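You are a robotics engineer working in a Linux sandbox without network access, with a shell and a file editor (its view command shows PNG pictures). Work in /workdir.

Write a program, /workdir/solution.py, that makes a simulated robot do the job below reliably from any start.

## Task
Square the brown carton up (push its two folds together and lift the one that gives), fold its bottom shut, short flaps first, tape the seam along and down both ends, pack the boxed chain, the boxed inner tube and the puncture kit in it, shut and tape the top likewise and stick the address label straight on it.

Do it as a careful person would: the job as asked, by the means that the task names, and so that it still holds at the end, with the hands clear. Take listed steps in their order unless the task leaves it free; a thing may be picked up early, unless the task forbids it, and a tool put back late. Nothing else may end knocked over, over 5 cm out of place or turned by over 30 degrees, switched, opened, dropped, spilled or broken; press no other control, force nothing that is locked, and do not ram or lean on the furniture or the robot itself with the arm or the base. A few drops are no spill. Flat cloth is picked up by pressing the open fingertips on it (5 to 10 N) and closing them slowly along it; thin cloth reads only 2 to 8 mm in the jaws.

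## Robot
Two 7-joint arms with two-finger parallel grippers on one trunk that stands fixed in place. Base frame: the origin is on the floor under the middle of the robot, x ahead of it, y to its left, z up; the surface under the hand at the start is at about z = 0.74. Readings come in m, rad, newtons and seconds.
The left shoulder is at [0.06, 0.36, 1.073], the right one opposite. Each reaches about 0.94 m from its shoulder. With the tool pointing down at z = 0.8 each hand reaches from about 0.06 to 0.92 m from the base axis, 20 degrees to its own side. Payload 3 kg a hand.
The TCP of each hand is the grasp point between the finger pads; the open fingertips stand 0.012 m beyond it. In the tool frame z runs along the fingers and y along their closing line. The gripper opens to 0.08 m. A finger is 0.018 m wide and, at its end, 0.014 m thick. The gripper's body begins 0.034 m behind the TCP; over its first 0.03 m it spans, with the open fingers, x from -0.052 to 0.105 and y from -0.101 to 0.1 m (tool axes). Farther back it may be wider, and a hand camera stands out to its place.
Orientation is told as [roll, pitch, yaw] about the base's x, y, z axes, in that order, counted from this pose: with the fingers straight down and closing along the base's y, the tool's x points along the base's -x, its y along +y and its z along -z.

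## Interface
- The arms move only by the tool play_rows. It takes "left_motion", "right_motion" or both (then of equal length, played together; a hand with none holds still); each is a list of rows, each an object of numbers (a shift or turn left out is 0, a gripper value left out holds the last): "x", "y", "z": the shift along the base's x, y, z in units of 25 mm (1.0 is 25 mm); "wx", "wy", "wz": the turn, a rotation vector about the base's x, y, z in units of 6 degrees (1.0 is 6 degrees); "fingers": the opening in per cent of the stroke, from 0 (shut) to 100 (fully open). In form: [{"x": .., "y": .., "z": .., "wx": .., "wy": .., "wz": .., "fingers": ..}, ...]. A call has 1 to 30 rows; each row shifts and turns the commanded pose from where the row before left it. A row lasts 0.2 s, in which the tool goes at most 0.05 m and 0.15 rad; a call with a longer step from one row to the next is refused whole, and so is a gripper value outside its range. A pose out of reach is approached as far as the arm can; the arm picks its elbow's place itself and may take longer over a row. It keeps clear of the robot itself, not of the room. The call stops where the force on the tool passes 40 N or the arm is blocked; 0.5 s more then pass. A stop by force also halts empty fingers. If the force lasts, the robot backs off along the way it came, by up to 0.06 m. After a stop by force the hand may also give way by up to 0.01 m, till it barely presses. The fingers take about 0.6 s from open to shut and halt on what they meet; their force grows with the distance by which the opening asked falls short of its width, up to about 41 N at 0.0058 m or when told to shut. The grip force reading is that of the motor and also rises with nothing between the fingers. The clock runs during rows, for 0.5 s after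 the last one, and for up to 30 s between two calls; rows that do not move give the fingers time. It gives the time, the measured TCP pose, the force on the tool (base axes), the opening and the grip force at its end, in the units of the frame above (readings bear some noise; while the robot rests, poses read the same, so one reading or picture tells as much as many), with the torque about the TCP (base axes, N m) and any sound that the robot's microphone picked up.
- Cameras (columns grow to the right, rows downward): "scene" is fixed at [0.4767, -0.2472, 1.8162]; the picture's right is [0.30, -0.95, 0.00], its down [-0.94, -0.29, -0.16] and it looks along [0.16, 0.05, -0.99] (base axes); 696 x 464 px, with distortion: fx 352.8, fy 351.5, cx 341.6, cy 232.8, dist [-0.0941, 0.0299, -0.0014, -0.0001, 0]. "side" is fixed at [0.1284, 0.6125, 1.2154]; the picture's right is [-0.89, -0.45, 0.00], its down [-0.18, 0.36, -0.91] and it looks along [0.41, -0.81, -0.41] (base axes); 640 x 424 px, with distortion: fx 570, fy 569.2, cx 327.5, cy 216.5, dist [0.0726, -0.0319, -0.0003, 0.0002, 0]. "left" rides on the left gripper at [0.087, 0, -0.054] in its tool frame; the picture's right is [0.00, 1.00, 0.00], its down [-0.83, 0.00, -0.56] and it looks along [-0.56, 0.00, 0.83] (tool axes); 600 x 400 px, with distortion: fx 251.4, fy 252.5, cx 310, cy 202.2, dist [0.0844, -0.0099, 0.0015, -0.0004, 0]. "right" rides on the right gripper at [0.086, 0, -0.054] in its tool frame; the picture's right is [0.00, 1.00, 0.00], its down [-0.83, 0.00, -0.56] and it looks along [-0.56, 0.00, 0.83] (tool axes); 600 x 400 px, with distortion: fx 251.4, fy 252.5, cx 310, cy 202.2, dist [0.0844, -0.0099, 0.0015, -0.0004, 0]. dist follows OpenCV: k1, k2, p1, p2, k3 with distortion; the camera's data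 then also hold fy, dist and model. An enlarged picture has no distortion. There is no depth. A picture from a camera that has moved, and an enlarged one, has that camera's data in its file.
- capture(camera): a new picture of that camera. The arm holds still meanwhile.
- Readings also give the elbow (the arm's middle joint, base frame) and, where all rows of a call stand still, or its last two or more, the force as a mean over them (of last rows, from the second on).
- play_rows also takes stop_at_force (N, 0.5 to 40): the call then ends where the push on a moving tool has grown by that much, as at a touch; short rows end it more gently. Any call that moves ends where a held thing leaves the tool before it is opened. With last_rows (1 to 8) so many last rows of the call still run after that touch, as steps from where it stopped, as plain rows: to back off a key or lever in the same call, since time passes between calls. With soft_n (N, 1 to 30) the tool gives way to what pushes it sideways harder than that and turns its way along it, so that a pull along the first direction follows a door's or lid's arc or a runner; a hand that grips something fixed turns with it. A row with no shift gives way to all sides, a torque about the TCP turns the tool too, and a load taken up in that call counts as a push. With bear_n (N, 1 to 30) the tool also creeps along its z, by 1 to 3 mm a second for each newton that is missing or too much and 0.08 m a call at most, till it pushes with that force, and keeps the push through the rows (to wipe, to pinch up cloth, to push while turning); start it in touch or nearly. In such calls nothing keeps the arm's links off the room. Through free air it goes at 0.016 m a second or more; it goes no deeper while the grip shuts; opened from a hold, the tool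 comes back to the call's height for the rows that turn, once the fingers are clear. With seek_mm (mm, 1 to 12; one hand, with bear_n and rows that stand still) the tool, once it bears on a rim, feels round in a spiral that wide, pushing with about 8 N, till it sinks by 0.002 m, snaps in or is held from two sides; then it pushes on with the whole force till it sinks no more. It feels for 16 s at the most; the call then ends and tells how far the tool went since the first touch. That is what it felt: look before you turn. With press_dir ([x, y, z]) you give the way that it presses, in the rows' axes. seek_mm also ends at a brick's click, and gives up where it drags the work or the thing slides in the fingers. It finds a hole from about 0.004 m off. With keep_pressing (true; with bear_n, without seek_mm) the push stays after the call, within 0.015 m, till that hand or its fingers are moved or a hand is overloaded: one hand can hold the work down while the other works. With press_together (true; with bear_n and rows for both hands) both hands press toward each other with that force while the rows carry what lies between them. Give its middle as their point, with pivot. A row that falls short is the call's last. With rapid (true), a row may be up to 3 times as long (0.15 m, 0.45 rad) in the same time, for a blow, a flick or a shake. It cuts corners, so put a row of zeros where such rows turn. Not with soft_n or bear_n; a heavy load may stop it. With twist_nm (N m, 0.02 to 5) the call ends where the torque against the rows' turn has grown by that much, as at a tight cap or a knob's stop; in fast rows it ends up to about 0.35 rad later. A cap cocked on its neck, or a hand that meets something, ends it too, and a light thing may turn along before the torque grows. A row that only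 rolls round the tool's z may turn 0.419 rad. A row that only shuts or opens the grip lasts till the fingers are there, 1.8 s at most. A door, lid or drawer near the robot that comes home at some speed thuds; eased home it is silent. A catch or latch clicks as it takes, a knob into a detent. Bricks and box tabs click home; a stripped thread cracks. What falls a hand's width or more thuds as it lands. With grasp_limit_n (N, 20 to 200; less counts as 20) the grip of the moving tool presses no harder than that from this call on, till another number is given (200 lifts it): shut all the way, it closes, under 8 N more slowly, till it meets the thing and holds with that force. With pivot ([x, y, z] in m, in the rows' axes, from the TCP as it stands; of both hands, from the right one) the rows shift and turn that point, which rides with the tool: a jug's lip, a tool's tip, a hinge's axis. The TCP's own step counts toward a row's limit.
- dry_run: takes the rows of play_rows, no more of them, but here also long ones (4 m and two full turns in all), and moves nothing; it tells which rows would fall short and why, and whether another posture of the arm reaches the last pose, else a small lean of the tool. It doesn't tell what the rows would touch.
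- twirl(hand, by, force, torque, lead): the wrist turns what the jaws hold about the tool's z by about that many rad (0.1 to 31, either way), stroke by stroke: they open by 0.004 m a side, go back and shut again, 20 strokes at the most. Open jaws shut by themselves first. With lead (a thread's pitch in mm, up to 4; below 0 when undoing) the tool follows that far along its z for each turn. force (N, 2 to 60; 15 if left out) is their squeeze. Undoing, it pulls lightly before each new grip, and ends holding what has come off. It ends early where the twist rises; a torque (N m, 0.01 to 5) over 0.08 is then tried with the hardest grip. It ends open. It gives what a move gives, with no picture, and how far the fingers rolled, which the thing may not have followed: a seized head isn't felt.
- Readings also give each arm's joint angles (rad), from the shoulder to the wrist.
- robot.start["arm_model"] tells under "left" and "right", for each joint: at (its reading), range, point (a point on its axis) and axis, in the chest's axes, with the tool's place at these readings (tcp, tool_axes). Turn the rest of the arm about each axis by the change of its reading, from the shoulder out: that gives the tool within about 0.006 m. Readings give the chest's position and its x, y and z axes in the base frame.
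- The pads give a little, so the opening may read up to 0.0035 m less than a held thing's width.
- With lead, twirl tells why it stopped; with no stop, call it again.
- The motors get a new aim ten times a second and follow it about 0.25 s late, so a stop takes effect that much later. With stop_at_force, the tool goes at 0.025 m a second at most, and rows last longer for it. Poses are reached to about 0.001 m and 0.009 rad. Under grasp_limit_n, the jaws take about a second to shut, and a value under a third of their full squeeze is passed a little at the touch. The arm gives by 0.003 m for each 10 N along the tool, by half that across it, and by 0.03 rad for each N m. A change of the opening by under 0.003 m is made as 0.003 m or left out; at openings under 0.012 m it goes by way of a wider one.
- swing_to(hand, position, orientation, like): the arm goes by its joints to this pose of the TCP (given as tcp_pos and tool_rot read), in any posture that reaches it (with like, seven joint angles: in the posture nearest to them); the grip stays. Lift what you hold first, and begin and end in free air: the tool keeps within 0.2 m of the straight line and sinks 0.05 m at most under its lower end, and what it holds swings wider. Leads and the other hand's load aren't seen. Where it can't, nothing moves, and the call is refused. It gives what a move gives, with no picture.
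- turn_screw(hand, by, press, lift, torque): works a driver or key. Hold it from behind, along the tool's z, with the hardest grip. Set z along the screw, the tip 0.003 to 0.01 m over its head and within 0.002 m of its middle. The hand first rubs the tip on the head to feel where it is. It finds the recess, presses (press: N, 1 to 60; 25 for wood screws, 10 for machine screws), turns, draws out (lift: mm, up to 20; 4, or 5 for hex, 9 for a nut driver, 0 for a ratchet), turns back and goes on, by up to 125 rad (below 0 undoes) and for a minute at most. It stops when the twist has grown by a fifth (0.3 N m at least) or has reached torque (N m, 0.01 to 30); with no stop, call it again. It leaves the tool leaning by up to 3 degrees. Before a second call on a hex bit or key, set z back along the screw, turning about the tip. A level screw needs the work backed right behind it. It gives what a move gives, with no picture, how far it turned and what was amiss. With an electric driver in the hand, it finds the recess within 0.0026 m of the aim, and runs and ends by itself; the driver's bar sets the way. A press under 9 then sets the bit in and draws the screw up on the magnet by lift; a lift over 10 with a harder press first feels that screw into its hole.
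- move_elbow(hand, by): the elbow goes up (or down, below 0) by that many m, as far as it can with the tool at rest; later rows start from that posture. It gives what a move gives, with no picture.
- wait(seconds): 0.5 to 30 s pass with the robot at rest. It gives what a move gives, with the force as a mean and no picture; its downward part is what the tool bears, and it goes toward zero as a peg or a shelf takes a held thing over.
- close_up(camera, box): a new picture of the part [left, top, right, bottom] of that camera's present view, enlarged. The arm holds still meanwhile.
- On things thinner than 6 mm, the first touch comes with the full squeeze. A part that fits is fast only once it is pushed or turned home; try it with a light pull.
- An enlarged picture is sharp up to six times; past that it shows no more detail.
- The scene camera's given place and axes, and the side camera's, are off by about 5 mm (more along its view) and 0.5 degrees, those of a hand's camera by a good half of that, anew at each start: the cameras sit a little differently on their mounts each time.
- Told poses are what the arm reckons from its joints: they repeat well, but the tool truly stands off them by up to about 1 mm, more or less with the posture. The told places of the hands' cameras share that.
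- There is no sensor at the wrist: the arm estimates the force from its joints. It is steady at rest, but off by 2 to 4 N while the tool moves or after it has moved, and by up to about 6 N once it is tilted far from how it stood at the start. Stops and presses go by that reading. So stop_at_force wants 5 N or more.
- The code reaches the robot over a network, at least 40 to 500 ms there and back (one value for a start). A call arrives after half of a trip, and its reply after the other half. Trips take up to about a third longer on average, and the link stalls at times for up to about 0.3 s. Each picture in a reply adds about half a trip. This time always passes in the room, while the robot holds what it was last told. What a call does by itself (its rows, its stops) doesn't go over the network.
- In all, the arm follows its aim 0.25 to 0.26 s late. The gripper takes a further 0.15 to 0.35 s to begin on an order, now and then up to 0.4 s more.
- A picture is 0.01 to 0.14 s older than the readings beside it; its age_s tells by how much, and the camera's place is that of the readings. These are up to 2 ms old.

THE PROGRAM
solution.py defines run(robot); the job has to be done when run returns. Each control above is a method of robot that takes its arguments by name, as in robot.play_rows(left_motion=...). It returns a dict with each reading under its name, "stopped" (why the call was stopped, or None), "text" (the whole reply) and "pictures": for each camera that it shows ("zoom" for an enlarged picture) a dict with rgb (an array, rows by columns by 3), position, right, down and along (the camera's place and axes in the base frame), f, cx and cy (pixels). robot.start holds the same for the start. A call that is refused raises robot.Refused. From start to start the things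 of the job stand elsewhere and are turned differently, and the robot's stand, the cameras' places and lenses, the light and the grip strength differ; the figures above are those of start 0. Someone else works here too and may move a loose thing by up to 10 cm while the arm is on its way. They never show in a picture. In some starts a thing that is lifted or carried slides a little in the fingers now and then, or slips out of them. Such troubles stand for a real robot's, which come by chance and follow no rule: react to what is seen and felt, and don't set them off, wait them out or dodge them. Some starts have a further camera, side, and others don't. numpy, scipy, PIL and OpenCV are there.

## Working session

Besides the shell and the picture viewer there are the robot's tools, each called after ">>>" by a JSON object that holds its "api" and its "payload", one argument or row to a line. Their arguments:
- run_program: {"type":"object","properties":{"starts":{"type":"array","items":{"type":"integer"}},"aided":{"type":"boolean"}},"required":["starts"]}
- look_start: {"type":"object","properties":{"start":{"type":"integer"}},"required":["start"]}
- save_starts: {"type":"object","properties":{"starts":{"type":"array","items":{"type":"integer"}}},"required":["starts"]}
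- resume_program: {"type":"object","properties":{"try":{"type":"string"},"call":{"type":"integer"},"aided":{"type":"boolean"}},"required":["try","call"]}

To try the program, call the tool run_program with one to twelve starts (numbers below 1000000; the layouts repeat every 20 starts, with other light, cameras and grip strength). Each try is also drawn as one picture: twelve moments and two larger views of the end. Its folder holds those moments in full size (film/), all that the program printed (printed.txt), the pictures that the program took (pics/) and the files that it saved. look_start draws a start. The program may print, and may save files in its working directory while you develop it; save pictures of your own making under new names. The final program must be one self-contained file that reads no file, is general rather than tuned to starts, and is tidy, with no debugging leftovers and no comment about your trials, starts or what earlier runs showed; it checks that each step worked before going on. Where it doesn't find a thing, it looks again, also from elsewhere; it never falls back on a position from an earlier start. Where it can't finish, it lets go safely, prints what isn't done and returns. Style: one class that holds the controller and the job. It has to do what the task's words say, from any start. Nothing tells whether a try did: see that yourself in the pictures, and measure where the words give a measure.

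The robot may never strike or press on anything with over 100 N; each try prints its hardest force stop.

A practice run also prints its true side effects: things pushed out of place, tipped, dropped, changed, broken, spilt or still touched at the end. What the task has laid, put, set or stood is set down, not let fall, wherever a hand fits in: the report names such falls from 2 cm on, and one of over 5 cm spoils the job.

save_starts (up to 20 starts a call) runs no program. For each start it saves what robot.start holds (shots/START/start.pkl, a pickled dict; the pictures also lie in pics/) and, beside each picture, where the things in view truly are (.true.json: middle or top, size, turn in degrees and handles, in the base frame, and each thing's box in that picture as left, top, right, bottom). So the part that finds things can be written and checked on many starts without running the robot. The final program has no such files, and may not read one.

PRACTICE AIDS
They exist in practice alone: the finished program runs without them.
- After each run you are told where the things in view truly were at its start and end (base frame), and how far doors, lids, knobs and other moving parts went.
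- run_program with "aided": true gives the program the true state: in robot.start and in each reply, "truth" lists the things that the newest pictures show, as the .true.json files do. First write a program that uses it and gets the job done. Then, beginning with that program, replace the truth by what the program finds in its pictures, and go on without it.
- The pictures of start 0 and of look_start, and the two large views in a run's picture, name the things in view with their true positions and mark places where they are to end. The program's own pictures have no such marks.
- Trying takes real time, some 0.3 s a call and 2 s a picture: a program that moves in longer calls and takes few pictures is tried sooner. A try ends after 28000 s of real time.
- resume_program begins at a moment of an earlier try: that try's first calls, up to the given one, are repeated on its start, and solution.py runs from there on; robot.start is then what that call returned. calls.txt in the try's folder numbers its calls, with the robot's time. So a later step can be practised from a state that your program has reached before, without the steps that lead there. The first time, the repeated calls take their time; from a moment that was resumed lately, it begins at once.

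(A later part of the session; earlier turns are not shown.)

```bash
cd /workdir && ls -la runs/062_start0 runs/062_start17; cat runs/062_start0/printed.txt; cat runs/062_start0/calls.txt; cat runs/062_start0/log.txt; sed -n 1596,1604p solution.py; tail -25 runs/062_start18/calls.txt | cut -c1-250
```

```text
runs/062_start0:
total 1440
drwxr-xr-x   4 agent agent    4096 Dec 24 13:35 .
drwxr-xr-x 132 agent agent    4096 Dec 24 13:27 ..
-rw-r--r--   1 agent agent     287 Jan  1  1970 calls.txt
drwxr-xr-x   2 agent agent    4096 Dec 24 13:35 film
-rw-r--r--   1 agent agent 1336174 Jan  1  1970 film.png
-rw-r--r--   1 agent agent      37 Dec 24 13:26 log.txt
drwxr-xr-x   2 agent agent    4096 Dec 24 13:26 pics
-rw-r--r--   1 agent agent       0 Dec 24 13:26 printed.txt
-rw-r--r--   1 agent agent   98259 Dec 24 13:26 solution.py
-rw-r--r--   1 agent agent    6296 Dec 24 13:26 state_00.pkl
-rw-r--r--   1 agent agent    3017 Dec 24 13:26 trace.txt

runs/062_start17:
total 1540
drwxr-xr-x   4 agent agent    4096 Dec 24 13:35 .
drwxr-xr-x 132 agent agent    4096 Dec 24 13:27 ..
-rw-r--r--   1 agent agent     287 Jan  1  1970 calls.txt
drwxr-xr-x   2 agent agent    4096 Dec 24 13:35 film
-rw-r--r--   1 agent agent 1439378 Jan  1  1970 film.png
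-rw-r--r--   1 agent agent      37 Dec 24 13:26 log.txt
drwxr-xr-x   2 agent agent    4096 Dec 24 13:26 pics
-rw-r--r--   1 agent agent       0 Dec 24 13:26 printed.txt
-rw-r--r--   1 agent agent   98259 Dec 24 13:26 solution.py
-rw-r--r--   1 agent agent    6536 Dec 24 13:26 state_00.pkl
-rw-r--r--   1 agent agent    3124 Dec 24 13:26 trace.txt
1 2.5 s play_rows
2 3.6 s play_rows
3 3.8 s capture
4 4.2 s capture
5 7.7 s play_rows
6 8.8 s play_rows
7 9.1 s capture
8 9.4 s capture
9 12.9 s play_rows
10 14.1 s play_rows
11 14.4 s capture
12 14.7 s capture
13 17.4 s play_rows
14 18.5 s play_rows
15 18.8 s capture
16 19.1 s capture
[0] find the things call 0 t0 real 0
            self.lay_label()
            label = self.find_label()
        if label is None:
            raise Failure("the label does not lie on the carton")
        dabs = [{"right": (vec(x, 0, top + z), down(0), 0.03)} for x in (0.04, 0, -0.04) for z in (0.022, 0.0095, 0.0095, 0.022)]
        self.travel(key_at(label, dabs[0]) | parked("left"), ceiling=0.13)
        self.move(dabs[1:], label, 0.006)
        label = self.find_label()
        if label is None or abs(wrap(label[2] - self.place[2], 0, 180)) > 8:
348 897.6 s capture
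349 897.9 s capture
350 905.7 s play_rows
351 909.9 s play_rows
352 911.0 s play_rows
353 914.8 s play_rows
354 915.8 s play_rows
355 921.0 s swing_to
356 922.2 s play_rows
357 922.4 s capture
358 922.7 s capture
359 925.7 s play_rows
360 926.9 s play_rows
361 927.1 s capture
362 927.5 s capture
363 934.4 s play_rows
364 935.7 s play_rows
365 942.5 s play_rows
366 944.2 s play_rows
367 949.4 s play_rows
368 950.6 s play_rows
369 950.8 s capture
370 951.2 s capture
371 957.4 s play_rows
372 958.5 s play_rows
```

```bash
cd /workdir && cat src/b_arm.py src/z_dev.py
```

```text
class CartonPacker:
    """The robot's controller and the job."""

    def __init__(self, robot):
        self.robot, self.now = robot, dict(robot.start)
        self.arms = robot.start["arm_model"]
        self.chest = vec(*robot.start["chest position"]), np.transpose(robot.start["chest axes"])
        self.aim = {hand: self.pose(hand) for hand in SIDE}       # the poses that the rows shift
        self.mount = {hand: np.zeros(6) for hand in SIDE}         # errors of the cameras' told places
        self.load = {}                                            # hand -> (thing held, hand's pose on it)
        self.things, self.clutter, self.edge, self.gun_home = {}, [], 0.0, None
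        self.place, self.stance, self.angles = None, FLAT, np.zeros(5)
        self.former = None                                        # the carton before a change that may not have worked
        self.cuts = 0                                             # how often the tape was heard to part

    # ---------------------------------------------------------------------- arms

    def call(self, control, **arguments):
        reply = getattr(self.robot, control)(**arguments)
        self.now.update(reply)
        self.cuts += len(re.findall(r"\bsnap\b", reply.get("text", "")))
        for hand in re.findall(r"(left|right) hand\): the held thing left", reply.get("stopped") or ""):
            self.load.pop(hand, None)
        return reply

    def pose(self, hand):
        return (vec(*self.now[hand + "_tcp_pos"]),
                Rotation.from_euler("xyz", self.now[hand + "_tool_rot"]).as_matrix() @ down(0))

    def gap(self, hand):
        return self.now[hand + "_finger_gap"]

    def force(self, hand):
        return vec(*self.now[hand + "_force"])

    def plan_rows(self, path, speed, turn):
        """Cut a path into rows: (the number of its key, the row for each hand, the poses after it)."""
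        rows, aim, hands = [], dict(self.aim), {hand for key in path for hand in key}
        for number, key in enumerate(path):
            steps = {hand: np.zeros(6) for hand in hands}
            for hand, (position, axes, _) in key.items():
                steps[hand] = np.r_[position - aim[hand][0], Rotation.from_matrix(axes @ aim[hand][1].T).as_rotvec()]
            length = max(max(np.linalg.norm(step[:3]) / speed, np.linalg.norm(step[3:]) / turn) for step in steps.values())
            count, row = max(1, math.ceil(length - 0.02)), {}
            for hand, step in steps.items():
                row[hand] = dict(zip(("x", "y", "z", "wx", "wy", "wz"), (step / count / ROW_UNITS).tolist()))
                if hand in key and key[hand][2] is not None:
                    row[hand]["fingers"] = min(100.0, 100 * float(key[hand][2]) / STROKE)
            for _ in range(count):
                aim = aim | {hand: (aim[hand][0] + step[:3] / count, Rotation.from_rotvec(step[3:] / count).as_matrix() @ aim[hand][1])
                             for hand, step in steps.items()}
                rows.append((number, row, aim))
        return rows

    def move(self, path, place=None, speed=0.012, turn=0.1, slack=0.006, **options):
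        """Play a path, with at most that speed and turn in a row; tells whether a touch ended it.

        Where a hand falls short by no more than slack, the path goes on from there.
        """
        path = [key if place is None else key_at(place, key) for key in path]
        rows, again = self.plan_rows(path, speed, turn), False
        while rows:
            some, rows = rows[:30], rows[30:]
            reply = self.call("play_rows", **{hand + "_motion": [row[hand] for _, row, _ in some] for hand in some[0][1]}, **options)
            short = {hand: (int(row), float(by)) for hand, row, by in
                     re.findall(r"(left|right) hand out of reach.*row (\d+):.*short by ([\d.]+) m", reply["text"])}
            number, row, self.aim = some[max((row for row, _ in short.values()), default=len(some)) - 1]
            self.aim = self.aim | {hand: self.pose(hand) for hand in row if reply["stopped"] or hand in short or "bear_n" in options}
            if reply["stopped"]:
                if "as much as was asked" in reply["stopped"]:
                    return True
                raise Failure(reply["stopped"])
            if any(by > slack for _, by in short.values()):
                raise Failure("a pose is out of reach")
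            if short:
                again = number > 0 or not again
                path = path[number + (not again):]
                rows = self.plan_rows(path, speed, turn)
        return False

    def gently(self, path, place=None, limit=9, **options):
        """Play a path on which the hands should meet no more than a small force."""
        if self.move(path, place, stop_at_force=limit, **options):
            raise Failure("a hand met something in its way")

    def step(self, shifts, **options):
        """Shift hands along the base's axes."""
        return self.move([{hand: (self.aim[hand][0] + shift, self.aim[hand][1], None) for hand, shift in shifts.items()}],
                         **options)

    def grip(self, hands, opening, limit=200):
        self.call("play_rows", grasp_limit_n=limit,
                  **{hand + "_motion": [{"fingers": 100 * float(opening) / STROKE}] * 3 for hand in hands})

    def pause(self, seconds):
        self.call("wait", seconds=seconds)

    def swing(self, hand, pose, posture):
        """Take an arm by its joints to a pose, in about that posture."""
        self.call("swing_to", hand=hand, position=pose[0].tolist(), like=list(posture),
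                  orientation=Rotation.from_matrix(pose[1] @ down(0).T).as_euler("xyz").tolist())
        self.aim[hand] = self.pose(hand)

    def reach_below(self, hand, axes):
        """How far a hand and its load reach below the TCP."""
        boxes = hand_boxes((np.zeros(3), axes), STROKE)
        if hand in self.load:
            name, (position, hold) = self.load[hand]
            boxes += [(axes @ hold.T @ (c - position), axes @ hold.T @ a, half) for c, a, half in SOLIDS[name]]
        return max(abs(a[2]) @ half - c[2] for c, a, half in boxes)

    def travel(self, key, place=None, ceiling=None, speed=0.045, slack=0.008):
        """Bring hands to poses through the free air over the work, turning each the way its wrist can."""
        def attitude(hand, axes):
            tilt = Rotation.align_vectors([axes[:, 2]], [-Z])[0]
            level = tilt.inv().apply(axes[:, 1])
            return np.r_[tilt.as_rotvec(), wrap(math.degrees(math.atan2(-level[0], level[1])), -45 * SIDE[hand])]

        key = key if place is None else key_at(place, key)
        floor = TABLE + (ceiling or CEILING[self.stance])
        self.aim.update({hand: self.pose(hand) for hand in key})
        ends = {hand: (np.r_[self.aim[hand][0], attitude(hand, self.aim[hand][1])], np.r_[goal[0], attitude(hand, goal[1])])
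                for hand, goal in key.items()}
        pieces = max(math.ceil(np.linalg.norm((b - a) * vec(0, 0, 0, 2, 2, 2, 0.025)) + 0.01) for a, b in ends.values())
        path = [{} for _ in range(pieces + 1)]
        for hand, (a, b) in ends.items():
            for number, between in enumerate(np.linspace(a, b, pieces + 1)):
                axes = Rotation.from_rotvec(between[3:6]).as_matrix() @ down(between[6])
                height = max(between[2], floor + self.reach_below(hand, axes))
                path[number][hand] = vec(*between[:2], height), axes, key[hand][2] if number else None
        self.move(path, speed=speed, turn=0.14, slack=0.1)
        for hand in key:
            if abs(self.now[hand + "_joint angles"][2]) > 1.15 and hand not in self.load:
                self.raise_elbow(hand, floor)
        self.move([path[-1], key], speed=speed, turn=0.14, slack=slack)

    def raise_elbow(self, hand, floor):
        """Undo the drift of an elbow that has swung far to one side."""
        position, axes = self.pose(hand)
        position[2] = max(position[2], floor + self.reach_below(hand, axes) + 0.05)
        self.move([{hand: (position, axes, None)}], speed=0.04, slack=0.1)
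        joints = self.now[hand + "_joint angles"]
        with contextlib.suppress(self.robot.Refused):
            self.swing(hand, self.pose(hand), (0, 0.3, 0.2, joints[3], 0, *joints[5:]))



# ---- development wrapper
import pickle, time, base64, traceback, builtins
def log(*a):
    with open('log.txt', 'a') as f: builtins.print(*a, file=f)
def fmt(p): return '(%.3f,%.3f,%.1f)' % tuple(p)
TN = {GUN: 'red tape gun', LABEL_NAME: 'address label', TRAY_NAME: 'order tray', FLAT: 'brown carton'}
class Dev(CartonPacker):
    stepno = 0; cuts = 0; former = None
    def call(self, control, **a):
        r = CartonPacker.call(self, control, **a); self.n += 1
        if control == 'capture' and self.lastc != 'capture': self.fresh = {}
        self.lastc = control
        for t in r.get('truth') or []:
            self.fresh[t['name']] = t
            if 'now' not in t and 'centre' in t and 'shirt' not in t['name'] and 'shorts' not in t['name'] and not (t['name'] == 'address label' and self.stepno == 16):
                old = self.truth.get(t['name'])
                if old and np.linalg.norm(vec(*old['centre']) - t['centre']) > .012 and t['name'] not in ['brown carton'] + [TN.get(l[0], l[0]) for l in self.load.values()]:
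                    log(f"   ~moved {t['name']} {old['centre']} y{old.get('yaw')} -> {t['centre']} y{t.get('yaw')} t{t.get('tilt')} call {self.n}")
            self.truth[t['name']] = t
        if r.get('stopped'): 'as much as was asked' in r['stopped'] and sys._getframe(2).f_code.co_name in ('put_down', 'square_up') or log(f"   stop call {self.n} {sys._getframe(2).f_code.co_name}: {r['stopped'][:130]}")
        for line in r.get('text', '').splitlines():
            if 'short by' in line or ('heard' in line and line.replace('heard:', '').replace('rip', '').replace('snap', '').strip(' ,')): log(f'   text {self.n} {sys._getframe(2).f_code.co_name}:', re.sub(r'hand out of reach.*\((row)', r'\1', line)[-110:])
        if control == 'swing_to': log(f"   swing {self.n} {a['hand']} -> {np.round(r[a['hand'] + '_joint angles'], 1)}")
        self.holds = {h: v for h, v in getattr(self, 'holds', {}).items() if h in self.load}
        for h, (name, _) in self.load.items():
            t = [t for t in r.get('truth') or [] if t['name'] == TN.get(name, name)]
            if t and sys._getframe(1).f_code.co_name != 'grip':
                p, ax = self.pose(h); rel = np.r_[(vec(*t[0]['centre']) - p) @ ax * 1000, self.gap(h) * 1000]
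                if h in self.holds and np.linalg.norm(rel - self.holds[h]) > (4 if name != GUN else 25): log(f'   SLIDE {self.n} {name} {np.round(self.holds[h], 1)} -> {np.round(rel, 1)} yaw {t[0]["yaw"]} tilt {t[0]["tilt"]}'); self.holds[h] = rel
                self.holds.setdefault(h, rel)
        T = {t['name']: t for t in r.get('truth') or []}; g = T.get('red tape gun'); c = T.get('brown carton')
        if g and c and self.stepno in (5, 14) and 'right_motion' in a and 'right' in self.load and g['tilt'] > 60 and self.stance in HINGE:
            hd = wrap(c['yaw'], self.place[2], 180); n = rot(Z, hd) @ Y; m = vec(*c['centre']); m = m + n * .077 * np.sign((origin(self.place) - m) @ n); pl = vec(*m[:2], hd)
            cc, hh = (seen_from(pl, (vec(*q), EYE))[0] for q in (g['centre'], g['handles'][0])); tcp = seen_from(pl, self.pose('right'))
            d = tcp[1] @ -X; tw = np.degrees(np.arcsin(np.clip((self.gap('right') - .022) / .0215, 0, 1))) * np.sign((vec(*g['centre']) - self.pose('right')[0]) @ self.pose('right')[1][:, 1] - .0172)
            pit = np.degrees(np.arctan2(-d[0], -d[2])) - tw; ro = cc + rot(Y, pit) @ np.column_stack([-Z, X, -Y]) @ vec(*GUN_ROLLER[:2], 0) - Z * (HINGE[self.stance] + .002)
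            log(f"   gun {self.n} {np.round(ro * 1000).astype(int)[::2]} p{pit:.0f} tw{tw:.0f} F{np.round(self.force('right') @ rot(Z, hd))[::2]} L{self.force('left')[2]:.0f}", ''.join(l[7:] for l in r['text'].splitlines() if 'heard' in l))
        hs = [h for h in SIDE if h + '_motion' in a or a.get('hand') == h]
        with open('trace.txt', 'a') as f:
            builtins.print(self.n, f"t{r.get('time', 0):.0f}", control, sys._getframe(2).f_code.co_name, sys._getframe(3).f_code.co_name, *[f"{h[0]} p{np.round(r[h + '_tcp_pos'], 3)} F{r[h + '_force']} g{r[h + '_finger_gap']} q{np.round(r[h + '_joint angles'], 2)}" for h in hs],
                           ' '.join(sorted(f"{t['name'][13]}{t['name'].split()[3][0].upper()}{t['now']:.0f}" for t in r.get('truth') or [] if 'now' in t)), [(t['name'][-4:], t['centre'], t['yaw'], t['tilt']) for t in r.get('truth') or [] if t['name'] in ['brown carton'] + [TN.get(l[0], l[0]) for l in self.load.values()]], file=f)
        return r
    def true_carton(self):
        T = self.fresh
        if 'brown carton' not in T: return None
        c = T['brown carton']; f = vec(*c['centre']); spin = 90 * (self.stance in ('lying',))
        hd = self.place[2] if self.stance == 'on end' else wrap(c['yaw'] + spin, self.place[2], 180)
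        if 'brown carton back wall' in T: m = (f + T['brown carton back wall']['centre']) / 2
        elif self.stance == 'lying': return None
        else:
            n = rot(Z, hd) @ Y; m = f + n * .077 * np.sign((origin(self.place) - f) @ n)
        if self.stance == 'on end':
            if 'brown carton back wall' in T:
                d = f - T['brown carton back wall']['centre']; hd = wrap(np.degrees(np.arctan2(d[1], d[0])) + 90, hd, 180)
            m = m + rot(Z, hd) @ X * .037
        place = vec(*m[:2], hd); ang = np.full(5, np.nan)
        if self.stance in HINGE:
            for t in T.values():
                if 'flap' in t['name'] and 'pivot' in t and t['pivot'][2] > TABLE + HINGE[self.stance] - .03:
                    p = seen_from(place, (vec(*t['pivot']), EYE))[0]
                    ang[int(p[0] > 0) if abs(p[0]) > .07 else 2 + int(p[1] > 0)] = t['now']
        for t in T.values():
            if t['name'].endswith('left wall') or t['name'].endswith('right wall'): ang[4] = t['now'] - 90
        return place, ang
    def match_carton(self, views, stance, guess, angles, free, reach):
        t0 = time.time(); p, a, q = CartonPacker.match_carton(self, views, stance, guess, angles, free, reach)
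        if self.former and angles is self.former[2]: log(f'      former {stance} {fmt(p)} q{q:.2f}'); return p, a, q
        tr = self.true_carton()
        pickle.dump(([SimpleNamespace(**{k: ({} if k == 'edges' else x) for k, x in vars(v).items()}) for v in views], stance, guess, angles, free, tr, self.things, self.clutter), open(f'view_{self.n:03d}.pkl', 'wb'))
        s = f"   see[{self.n}] {stance} r{reach} {fmt(p)} {np.round(a).astype(int)} q{q:.2f} dguess {np.round((p - guess) * (1000, 1000, 1)).astype(int)}"
        if tr:
            e = p - tr[0]; s += f" | err {np.round(e * (1000, 1000, 1), 1)} true {np.round(tr[1])}"
            bad = np.linalg.norm(e[:2]) > .005 or abs(e[2]) > 2.5 or q <= CARTON_FIT or np.nanmax(np.r_[0, abs(a - tr[1])[[i for i in free if i < 4]]]) > 7
            if bad: s += ' BAD'
            if bad and OVERRIDE: p, q = tr[0], .5; a = np.where(np.isnan(tr[1]) | (np.arange(5) == 4), angles, tr[1])
        log(s, f'{time.time() - t0:.0f}s'); return p, a, q
    def recognise(self, name, views, hint, thing=None):
        p = CartonPacker.recognise(self, name, views, hint, thing); t = (self.fresh if len(views) < 5 else self.truth).get(TN.get(name, name))
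        s = f"   rec[{self.n}] {name} {None if p is None else fmt(p)} q{self.quality:.2f}"
        if t and p is not None:
            tp = shifted(vec(*t['centre'][:2], t['yaw'] + 90 * (name in (FLAT, LABEL_NAME, TRAY_NAME))), 0, -.075 * (name == FLAT)); s += f" err {np.round(np.r_[(p - tp)[:2] * 1000, wrap(p[2] - tp[2], 0, 180)], 1)}"
        if len(views) < 5: pickle.dump(([SimpleNamespace(**{k: ({} if k == 'edges' else x) for k, x in vars(v).items()}) for v in views], name, hint, t, self.things, self.clutter), open(f'rec_{self.n:03d}.pkl', 'wb'))
        if len(views) < 5 or p is None: log(s)
        return p
    def measure_sag(self, o):
        h = CartonPacker.measure_sag(self, o); log('   sag', np.round(self.quality, 1), 'true', self.truth.get('red tape gun', {}).get('tilt'), 'grip', self.now['right_gripper_force']); return h
    def stays(self, name, place, hands):
        ok = CartonPacker.stays(self, name, place, hands); ok or log('   NOT staying', name); return ok
    def roller_lag(self):
        l = CartonPacker.roller_lag(self); log('   lag', np.round(l * 1000, 1), self.now['right_force']); return l
    def tape_is_whole(self, views):
        pickle.dump(([SimpleNamespace(**{k: ({} if k == 'edges' else x) for k, x in vars(v).items()}) for v in views], self.stance, self.place), open(f'ends_{self.n:03d}.pkl', 'wb')); ok = CartonPacker.tape_is_whole(self, views); log('   tape', ok, f'seam {self.contrast[:20].min():.2f}', np.round(self.contrast[20:], 2)); return ok
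    def find_label(self):
        l = CartonPacker.find_label(self); t = self.fresh.get('address label', {}); log('   label', None if l is None else (np.round(seen_from(self.place, (origin(l), EYE))[0][:2] * 1000), round(wrap(l[2] - self.place[2], 0, 180), 1)), t.get('centre'), t.get('yaw'), t.get('tilt')); return l
    def is_packed(self, name):
        ok = CartonPacker.is_packed(self, name); t = self.fresh.get(name); log('   packed', ok, t and (np.round(seen_from(self.place, (vec(*t['centre']), EYE))[0] * 1000), round(wrap(t['yaw'] - self.place[2], 90, 180)), t['tilt'])); return ok
    def best_place(self, jobs):
        t0 = time.time(); p = CartonPacker.best_place(self, jobs)
        log(f"   plan {fmt(self.place)} -> {fmt(p)}", np.round([self.rate(j, p[None])[0] for j in jobs], 2), f'{time.time() - t0:.0f}s'); return p
    def make_room(self, *jobs):
        w = CartonPacker.make_room(self, *jobs); log(f"   room {self.rate(jobs[0], self.place[None])[0]:.2f} {w or ''}"); return w
    def save(self, number):
        pickle.dump({k: v for k, v in vars(self).items() if k not in ('robot', 'now')} | {'first': number, 'now': {k: v for k, v in self.now.items() if k not in ('pictures', 'truth', 'text', 'arm_model')}}, open(f'state_{number:02d}.pkl', 'wb'))
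    def let_go(self):
        log('   FAIL', str(sys.exc_info()[1])[:90], [f.name + ':' + str(f.lineno) for f in traceback.extract_tb(sys.exc_info()[2])][1:])
        if STOP_ON_FAIL:
            try: self.call('capture', camera='side')
            except Exception: self.call('capture', camera='scene')
            raise SystemExit
        CartonPacker.let_go(self)
    def steps(self):
        def wrapped(i, what, step):
            def f(attempt):
                self.stepno = i
                if not attempt: self.save(i)
                log(f"[{i}] {what} call {self.n} t{self.now['time']:.0f} real {time.time() - self.t0:.0f}" + ' retry' * attempt); return step(attempt)
            return f
        return [(w, wrapped(i, w, s)) for i, (w, s) in enumerate(CartonPacker.steps(self))][self.first:LAST + 1]
import sys
def run(robot):
    if STATE:
        d = Dev.__new__(Dev); vars(d).update(pickle.loads(base64.b64decode(STATE))); d.robot = robot; d.now.update(robot.start)
    else:
        d = Dev(robot); d.n = 0; d.first = 0; d.fresh = {}; d.lastc = ''; d.truth = {t['name']: t for t in robot.start.get('truth') or []}
    d.t0 = time.time()
    try: experiment(d) if 'experiment' in globals() else d.run()
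    except SystemExit: pass
    except Exception: log(traceback.format_exc())
    log(f"END call {d.n} t{d.now['time']:.0f} real {time.time() - d.t0:.0f}")
```

```bash
cd /workdir && for d in runs/062_start* runs/061_start*; do echo $d $(grep -h "^\[[0-9]*\] " $d/log.txt | sed 's/.*real //' | tr '\n' ' ') $(tail -1 $d/log.txt); done; free -m; nproc; dmesg 2>/dev/null | tail -5; cat /sys/fs/cgroup/memory.max /sys/fs/cgroup/memory.events /sys/fs/cgroup/memory.peak 2>/dev/null; df -h /workdir | tail -1
```

```text
runs/062_start0 0 [0] find the things call 0 t0 real 0
runs/062_start1 0 545 684 723 761 859 1002 1065 1094 1128 1237 1273 1301 retry 1340 1367 1413 1571 1578 END call 398 t1036 real 1649
runs/062_start14 0 564 722 763 801 905 1057 1092 1126 1158 1338 1372 1403 1431 1482 1646 1653 END call 374 t988 real 1709
runs/062_start15 0 545 END call 66 t164 real 719
runs/062_start16 0 514 636 667 697 781 922 945 975 1006 1180 1213 1243 1268 1317 1460 1467 END call 357 t868 real 1534
runs/062_start17 0 [0] find the things call 0 t0 real 0
runs/062_start18 0 549 692 726 762 863 1002 1028 1061 1091 1261 1296 1328 1356 1400 1552 1558 3777 retry END call 372 t958 real 3850
runs/062_start19 0 546 679 729 777 886 1052 1087 1132 1175 1317 1358 1400 1429 1480 1656 1664 4440 retry END call 361 t1126 real 4676
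runs/062_start7 0 517 698 740 773 838 978 1119 1153 1183 1272 1304 1337 1362 1407 1545 1551 END call 424 t1050 real 1632
runs/062_start9 0 156 646 682 721 805 956 981 1006 1037 1181 1223 1261 1287 1332 1506 retry 1515 1543 retry 1591 retry retry END call 419 t936 real 1617
runs/061_start0 0 80 144 171 204 280 414 454 497 531 686 retry 773 retry retry END call 203 t583 real 843
runs/061_start1 0 83 168 210 238 299 441 480 517 556 690 retry 746 775 807 835 883 1022 retry 1165 retry retry END call 438 t1146 real 1299
runs/061_start10 0 90 180 207 241 322 447 487 536 573 752 782 812 844 888 1014 END call 342 t861 real 1065
runs/061_start12 0 88 180 209 245 319 451 538 571 614 786 815 843 869 920 1045 END call 362 t870 real 1100
runs/061_start13 0 83 171 198 223 293 431 477 retry 517 581 621 809 840 870 900 954 1086 END call 345 t895 real 1161
runs/061_start14 0 84 194 227 253 337 480 518 566 602 805 836 865 896 950 1091 1117 retry 1147 retry retry END call 349 t915 real 1169
runs/061_start2 0 80 134 166 196 269 412 439 466 502 716 752 retry 804 834 861 907 1056 retry 1202 retry retry 1336 END call 446 t1180 real 1394
runs/061_start6 0 104 192 216 247 319 463 494 540 581 722 799 830 856 899 1035 END call 351 t949 real 1104
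runs/061_start7 0 104 210 243 270 324 453 533 561 601 755 786 813 843 retry 865 retry retry END call 287 t698 real 875
runs/061_start9 0 44 160 188 213 280 419 retry 542 retry retry 699 728 755 783 908 956 retry 990 retry retry END call 359 t830 real 1014
               total        used        free      shared  buff/cache   available
Mem:            3984         370        3135          13         704        3613
Swap:              0           0           0
2
/dev/vda        252G  5.2G   77G   7% /
```

```bash
cd /workdir && cat src/c_see.py
```

```text
    # ------------------------------------------------------------------ pictures

    def develop(self, hand, picture):
        """Turn a picture into a view: no distortion, with the camera's place."""
        rgb = np.ascontiguousarray(picture["rgb"], np.uint8)
        lens = np.array([[picture["f"], 0, picture["cx"]],
                         [0, picture.get("fy", picture["f"]), picture["cy"]], [0, 0, 1.0]])
        valid = np.ones(rgb.shape[:2], np.uint8)
        if picture.get("dist") is not None:
            maps = cv2.initUndistortRectifyMap(lens, vec(*picture["dist"]), None, lens, rgb.shape[1::-1], cv2.CV_32F)
            rgb, valid = cv2.remap(rgb, *maps, cv2.INTER_CUBIC), cv2.remap(valid, *maps, cv2.INTER_NEAREST)
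        view = SimpleNamespace(
            hand=hand, rgb=rgb, lens=lens, eye=vec(*picture["position"]), edges={},
            axes=np.column_stack([picture[k] for k in ("right", "down", "along")]),
            valid=cv2.erode(valid, np.ones((11, 11)), borderValue=0),
            robot=[box for h in SIDE for box in hand_boxes(self.pose(h), self.gap(h))])
        self.remount(view, self.mount[hand])
        return view

    @staticmethod
    def remount(view, error):
        view.eye = view.eye + view.axes @ error[:3]
        view.axes = view.axes @ Rotation.from_rotvec(error[3:]).as_matrix()

    @staticmethod
    def project(view, points):
        pixels = (points - view.eye) @ (view.axes @ view.lens.T)
        return (pixels[..., :2] / np.maximum(pixels[..., 2:], 1e-3)).astype(np.float32)

    def sample(self, view, points):
        """The colours at a grid of points, and which of those are in plain sight."""
        pixels = self.project(view, points)
        if not hasattr(view, "clear"):
            view.clear = view.valid.copy()
            for box in view.robot:
                corners = outline([box], 0.02, 0)[0]
                corners = corners[(corners - view.eye) @ view.axes[:, 2] > 0.03]
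                if len(corners):
                    cv2.fillConvexPoly(view.clear, cv2.convexHull(self.project(view, corners).astype(np.int32)), 0)
            view.clear = cv2.erode(view.clear, np.ones((9, 9)))
        return (cv2.remap(view.rgb, pixels, None, cv2.INTER_LINEAR),
                cv2.remap(view.clear, pixels, None, cv2.INTER_NEAREST) > 0)

    def plan_view(self, view, height, pitch):
        """The table as seen from straight above: its points, colours and visibility."""
        x, y = np.meshgrid(np.arange(0.15, 1.1, pitch), np.arange(-0.85, 0.6, pitch), indexing="ij")
        points = np.dstack([x, y, np.full(x.shape, TABLE + height)])
        rgb, seen = self.sample(view, points)
        return points, rgb, seen & (np.linalg.norm(points - view.eye, axis=-1) < 0.65)

    def calibrate(self, views):
        """Find how the hand cameras sit on their mounts, from features that several views share."""
        sift = cv2.SIFT_create(1500, contrastThreshold=0.02)
        rays, marks = [], []
        for view in views:
            points, rgb, seen = self.plan_view(view, 0.03, 0.0012)
            grey = cv2.cvtColor(rgb, cv2.COLOR_RGB2GRAY)
            found = sift.detect(grey, cv2.erode(seen.astype(np.uint8), np.ones((9, 9))))
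            found = list({k.pt: k for k in found if k.size < 14}.values())
            for k in found:
                k.angle = 0
            found, described = sift.compute(grey, found)
            spots = np.array([(k.pt[1], k.pt[0], 0) for k in found]) - (0.25, 0.25, 0)
            rays.append(unit(points[0, 0] + 0.0012 * spots - view.eye))
            marks.append(unit(described))

        def miss(eye_a, ray_a, eye_b, ray_b):
            return (unit(np.cross(ray_a, ray_b)) * (eye_b - eye_a)).sum(-1)

        matches = []
        for i, j in itertools.combinations(range(len(views)), 2):
            alike = marks[i] @ marks[j].T
            a, b = np.arange(len(alike)), alike.argmax(1)
            good = (alike.argmax(0)[b] == a) & (alike[a, b] > 0.88)
            a, b = rays[i][a[good]], rays[j][b[good]]
            normal = np.cross(b, np.cross(a, b))
            height = views[i].eye[2] + a[:, 2] * (normal @ (views[j].eye - views[i].eye)) / (normal * a).sum(1)
            good = ((abs(miss(views[i].eye, a, views[j].eye, b)) < 0.018) & ((a * b).sum(1) < 0.99)
                    & (height > TABLE - 0.04) & (height < TABLE + 0.2))
            weight = min(1.0, 5 / math.sqrt(good.sum() + 1))
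            matches += [(i, j, p @ views[i].axes, q @ views[j].axes, weight) for p, q in zip(a[good], b[good])]
        if len(matches) < 100:
            return False
        first, second, ray_a, ray_b, weight = (np.array(column) for column in zip(*matches))
        axes, eyes = np.array([v.axes for v in views]), np.array([v.eye for v in views])
        owner = [list(SIDE).index(v.hand) for v in views]
        mount_spread, arm_spread = vec(2, 2, 4, 4, 4, 4) / 1e3, vec(4, 4, 4, 8, 8, 8) / 1e4

        def residuals(x, scale):
            error = x[:12].reshape(2, 6)[owner] * mount_spread + x[12:].reshape(-1, 6) * arm_spread
            eye = eyes + np.einsum("nij,nj->ni", axes, error[:, :3])
            turned = axes @ Rotation.from_rotvec(error[:, 3:]).as_matrix()
            e = miss(eye[first], np.einsum("nij,nj->ni", turned[first], ray_a),
                     eye[second], np.einsum("nij,nj->ni", turned[second], ray_b)) / scale
            return np.r_[weight * np.sign(e) * np.sqrt(np.log1p(e * e)) * scale / 0.0007, x]

        x = np.zeros(12 + 6 * len(views))
        for scale in (0.005, 0.002, 0.001, 0.0007):
            x = least_squares(residuals, x, max_nfev=8, args=(scale,)).x
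        errors = dict(zip(SIDE, x[:12].reshape(2, 6) * mount_spread))
        for view in views:
            self.remount(view, errors[view.hand])
        self.mount = {h: self.mount[h] + errors[h] for h in SIDE}
        return True

    # ------------------------------------------------------------- fitting shapes

    @staticmethod
    def edge_maps(view, slack):
        """For 12 directions, how plainly an edge runs within slack pixels of each pixel."""
        if 0 not in view.edges:
            light = np.log(view.rgb.astype(np.float32) + 12)
            row, column = np.mgrid[-7:8, -7:8]
            strengths = []
            for angle in np.arange(12) * 15:
                along, across = column * cos(angle) + row * sin(angle), row * cos(angle) - column * sin(angle)
                kernel = across * np.exp(-(along / 2.8) ** 2 / 2 - (across / 0.9) ** 2 / 2)
                strengths.append(np.linalg.norm(cv2.filter2D(light, -1, kernel / abs(kernel).sum() * 2), axis=-1))
            strengths = np.array(strengths)
            peak = cv2.dilate(strengths.max(0), np.ones((3, 3)))
            floor = 1.2 * np.median(strengths[:, view.valid > 0]) + 0.015
            background = np.array([cv2.blur(s, (9, 9)) for s in strengths])
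            crisp = np.maximum(strengths - 0.7 * background, 0)
            view.edges[0] = (crisp / (crisp + floor) * (strengths / (peak + 1e-6)) ** 2 * view.valid).astype(np.float32)
        if slack not in view.edges:
            disc = cv2.getStructuringElement(cv2.MORPH_ELLIPSE, (2 * slack - 1,) * 2)
            view.edges[slack] = np.array([cv2.GaussianBlur(cv2.dilate(m, disc), (0, 0), 0.4 + slack / 2)
                                          for m in view.edges[0]])
        return view.edges[slack]

    def score(self, views, thing, places, slack=0.0, others=(), stride=1):
        """For each place, how much of the thing's visible outline lies on edges of the views."""
        middle = places.mean(0)
        solids = [placed(middle, box) for box in thing.boxes] + list(others)
        near = np.ptp(places[:, :2], axis=0).max() < 0.05
        total, count = np.zeros(len(places)), np.zeros(len(places))
        for view in views:
            points = spread(middle[None], thing.points)[0]
            seen = np.flatnonzero(~hidden(points, view.eye, solids + (view.robot if near else [])))[::stride]
            if not len(seen):
                continue
            pixel = np.linalg.norm(points.mean(0) - view.eye) / view.lens[0, 0]
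            maps = self.edge_maps(view, round(slack / pixel))
            height, width = maps.shape[1:]
            for part in np.array_split(np.arange(len(places)), 1 + len(places) // 4000):
                here = self.project(view, spread(places[part], thing.points[seen]))
                way = self.project(view, spread(places[part], (thing.points + 0.002 * thing.directions)[seen])) - here
                channel = np.round(np.arctan2(way[..., 1], way[..., 0]) * 12 / np.pi) % 12
                inside = ((here > 5) & (here < (width - 6, height - 6))).all(-1)
                rows = (here[..., 1] + channel * height).astype(np.float32)
                values = cv2.remap(maps.reshape(-1, width), here[..., 0], rows, cv2.INTER_LINEAR)
                total[part] += (values * inside).sum(1)
                count[part] += inside.sum(1)
        return total / np.maximum(count, max(0.7 * count.max(), 10))

    def colour_match(self, views, thing, place):
        """1 if enough of a thing's top has its colour at this place, and less if not."""
        if thing.colour is None:
            return 1.0
        centre, _, half = thing.boxes[0]
        top = spread(place[None], centre + lattice((0, 0, 1), (0.9, 0.9, 0), (0.15, 0.15, 1)) * half)
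        matches = [0.0]
        for view in views:
            rgb, seen = self.sample(view, top)
            if seen.mean() > 0.3:
                matches.append(thing.colour(*colours_of(rgb, np.median(view.rgb[::8, ::8].max(-1))))[seen].mean())
        return min(1.0, 0.4 + 3 * max(matches))

    def fit(self, views, thing, guess, reach=0.02, turn=6, others=()):
        """The place near a guess where a shape fits the views best, and how well it fits."""
        lever = np.linalg.norm(thing.points[:, :2], axis=1).max()

        def grid(step):
            return vec(step, step, np.degrees(step / lever))

        steps = [0.009, 0.0045, 0.002, 0.0007][reach < 0.05:]
        places = lattice(guess, (reach, reach, turn), grid(steps[0]))
        scores = self.score(views, thing, places, 0.7 * steps[0], others, 1 + int(len(thing.points) * steps[0] / 1.5))
        results = []
        while len(results) < (3 if reach < 0.05 else 8) and scores.max() > 0:
            place = places[scores.argmax()]
            scores[(abs(places - place) < grid(1.6 * steps[0])).all(1)] = 0
            for span, step in zip(steps, steps[1:]):
                close = lattice(place, grid(span), grid(step))
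                fine = self.score(views, thing, close, 0.7 * step * (step > 0.001), others)
                place = close[fine.argmax()]
            results.append((place, fine.max() * self.colour_match(views, thing, place)))
        return max(results, key=lambda result: result[1], default=(vec(*guess), 0.0))

    @staticmethod
    def patches(points, rgb, seen, wanted):
        """The places and sizes of the rectangles round the patches of a colour in a plan view."""
        mask = (wanted(*colours_of(rgb, np.median(rgb[seen].max(-1)))) & seen).astype(np.uint8)
        mask = cv2.morphologyEx(mask, cv2.MORPH_CLOSE, np.ones((5, 5)))
        mask = cv2.morphologyEx(mask, cv2.MORPH_OPEN, np.ones((5, 5)))
        pitch = points[1, 0, 0] - points[0, 0, 0]
        for contour in cv2.findContours(mask, cv2.RETR_EXTERNAL, cv2.CHAIN_APPROX_SIMPLE)[0]:
            (column, row), size, angle = cv2.minAreaRect(contour)
            heading = wrap(90 * (size[0] > size[1]) - angle, 0, 180)
            yield vec(*points[0, 0, :2] + pitch * vec(row, column), heading), pitch * (np.sort(size)[::-1] + 1)

    def guesses(self, views, thing):
        """Rough places of a thing, from patches of its colour that have about its size."""
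        found, (centre, _, half) = [], thing.boxes[0]
        for view in views:
            for place, size in self.patches(*self.plan_view(view, centre[2] + half[2], 0.002), thing.colour):
                found.append((abs(np.log(size / (2 * half[:2]))).sum(), place))
        places = []
        for misfit, place in sorted(found, key=lambda f: f[0]):
            if misfit < 1.3 and all(np.linalg.norm((place - other)[:2]) > 0.015 for other in places):
                places.append(place)
        return [shifted(place + (0, 0, flip), *-centre[:2]) for place in places[:4]
                for flip in ((0, 180) if centre[0] else (0,))]

    def recognise(self, name, views, hint, thing=None):
        """Where a thing is in the views, or None: first near the hint, then wherever else it may be."""
        thing = thing or SHAPES[name]
        others = self.obstacles(without=(name, TRAY_NAME))
        enough = 0.36 if thing.colour else 0.24
        place, quality = self.fit(views, thing, hint, 0.014, 6, others)
        if quality < enough * 1.15:
            fits = [self.fit(views, thing, guess, 0.014, 12, others)
                    for guess in (self.guesses(views, thing) if thing.colour else ())]
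            if max([q for _, q in fits], default=0) < enough:
                fits.append(self.fit(views, thing, hint, 0.15, 35, others))
            place, quality = max(fits + [(place, quality)], key=lambda f: f[1])
        self.quality = quality
        return vec(*place[:2], wrap(place[2], -90) if name == GUN else wrap(place[2], 0, 180)) if quality >= 0.85 * enough else None

    def read_table(self, views):
        """Find the table's front edge, and the heaps of cloth that the hands have to keep off."""
        layers = [self.plan_view(view, 0.0, 0.004) for view in views]
        points, seen = layers[0][0], np.array([layer[2] for layer in layers])
        colours = np.ma.array([layer[1] for layer in layers], mask=np.repeat(~seen[..., None], 3, -1))
        rgb, seen = np.ma.median(colours, axis=0).filled(0).astype(np.uint8), seen.any(0)
        middle = seen & (abs(points[..., 1] + 0.12) < 0.4)
        wood = (middle & tint(30, 14, 0.33)(*colours_of(rgb, 1))).sum(1) / (middle.sum(1) + 20)
        self.edge = points[np.argmax(np.convolve(wood > 0.5, np.ones(6), "valid") == 6), 0, 0] - 0.004
        self.clutter = [placed(place, (Z * 0.021, EYE, vec(*size, 0.042) / 2))
                        for place, size in self.patches(points, rgb, seen, cloth_colour) if size[1] > 0.11]
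```

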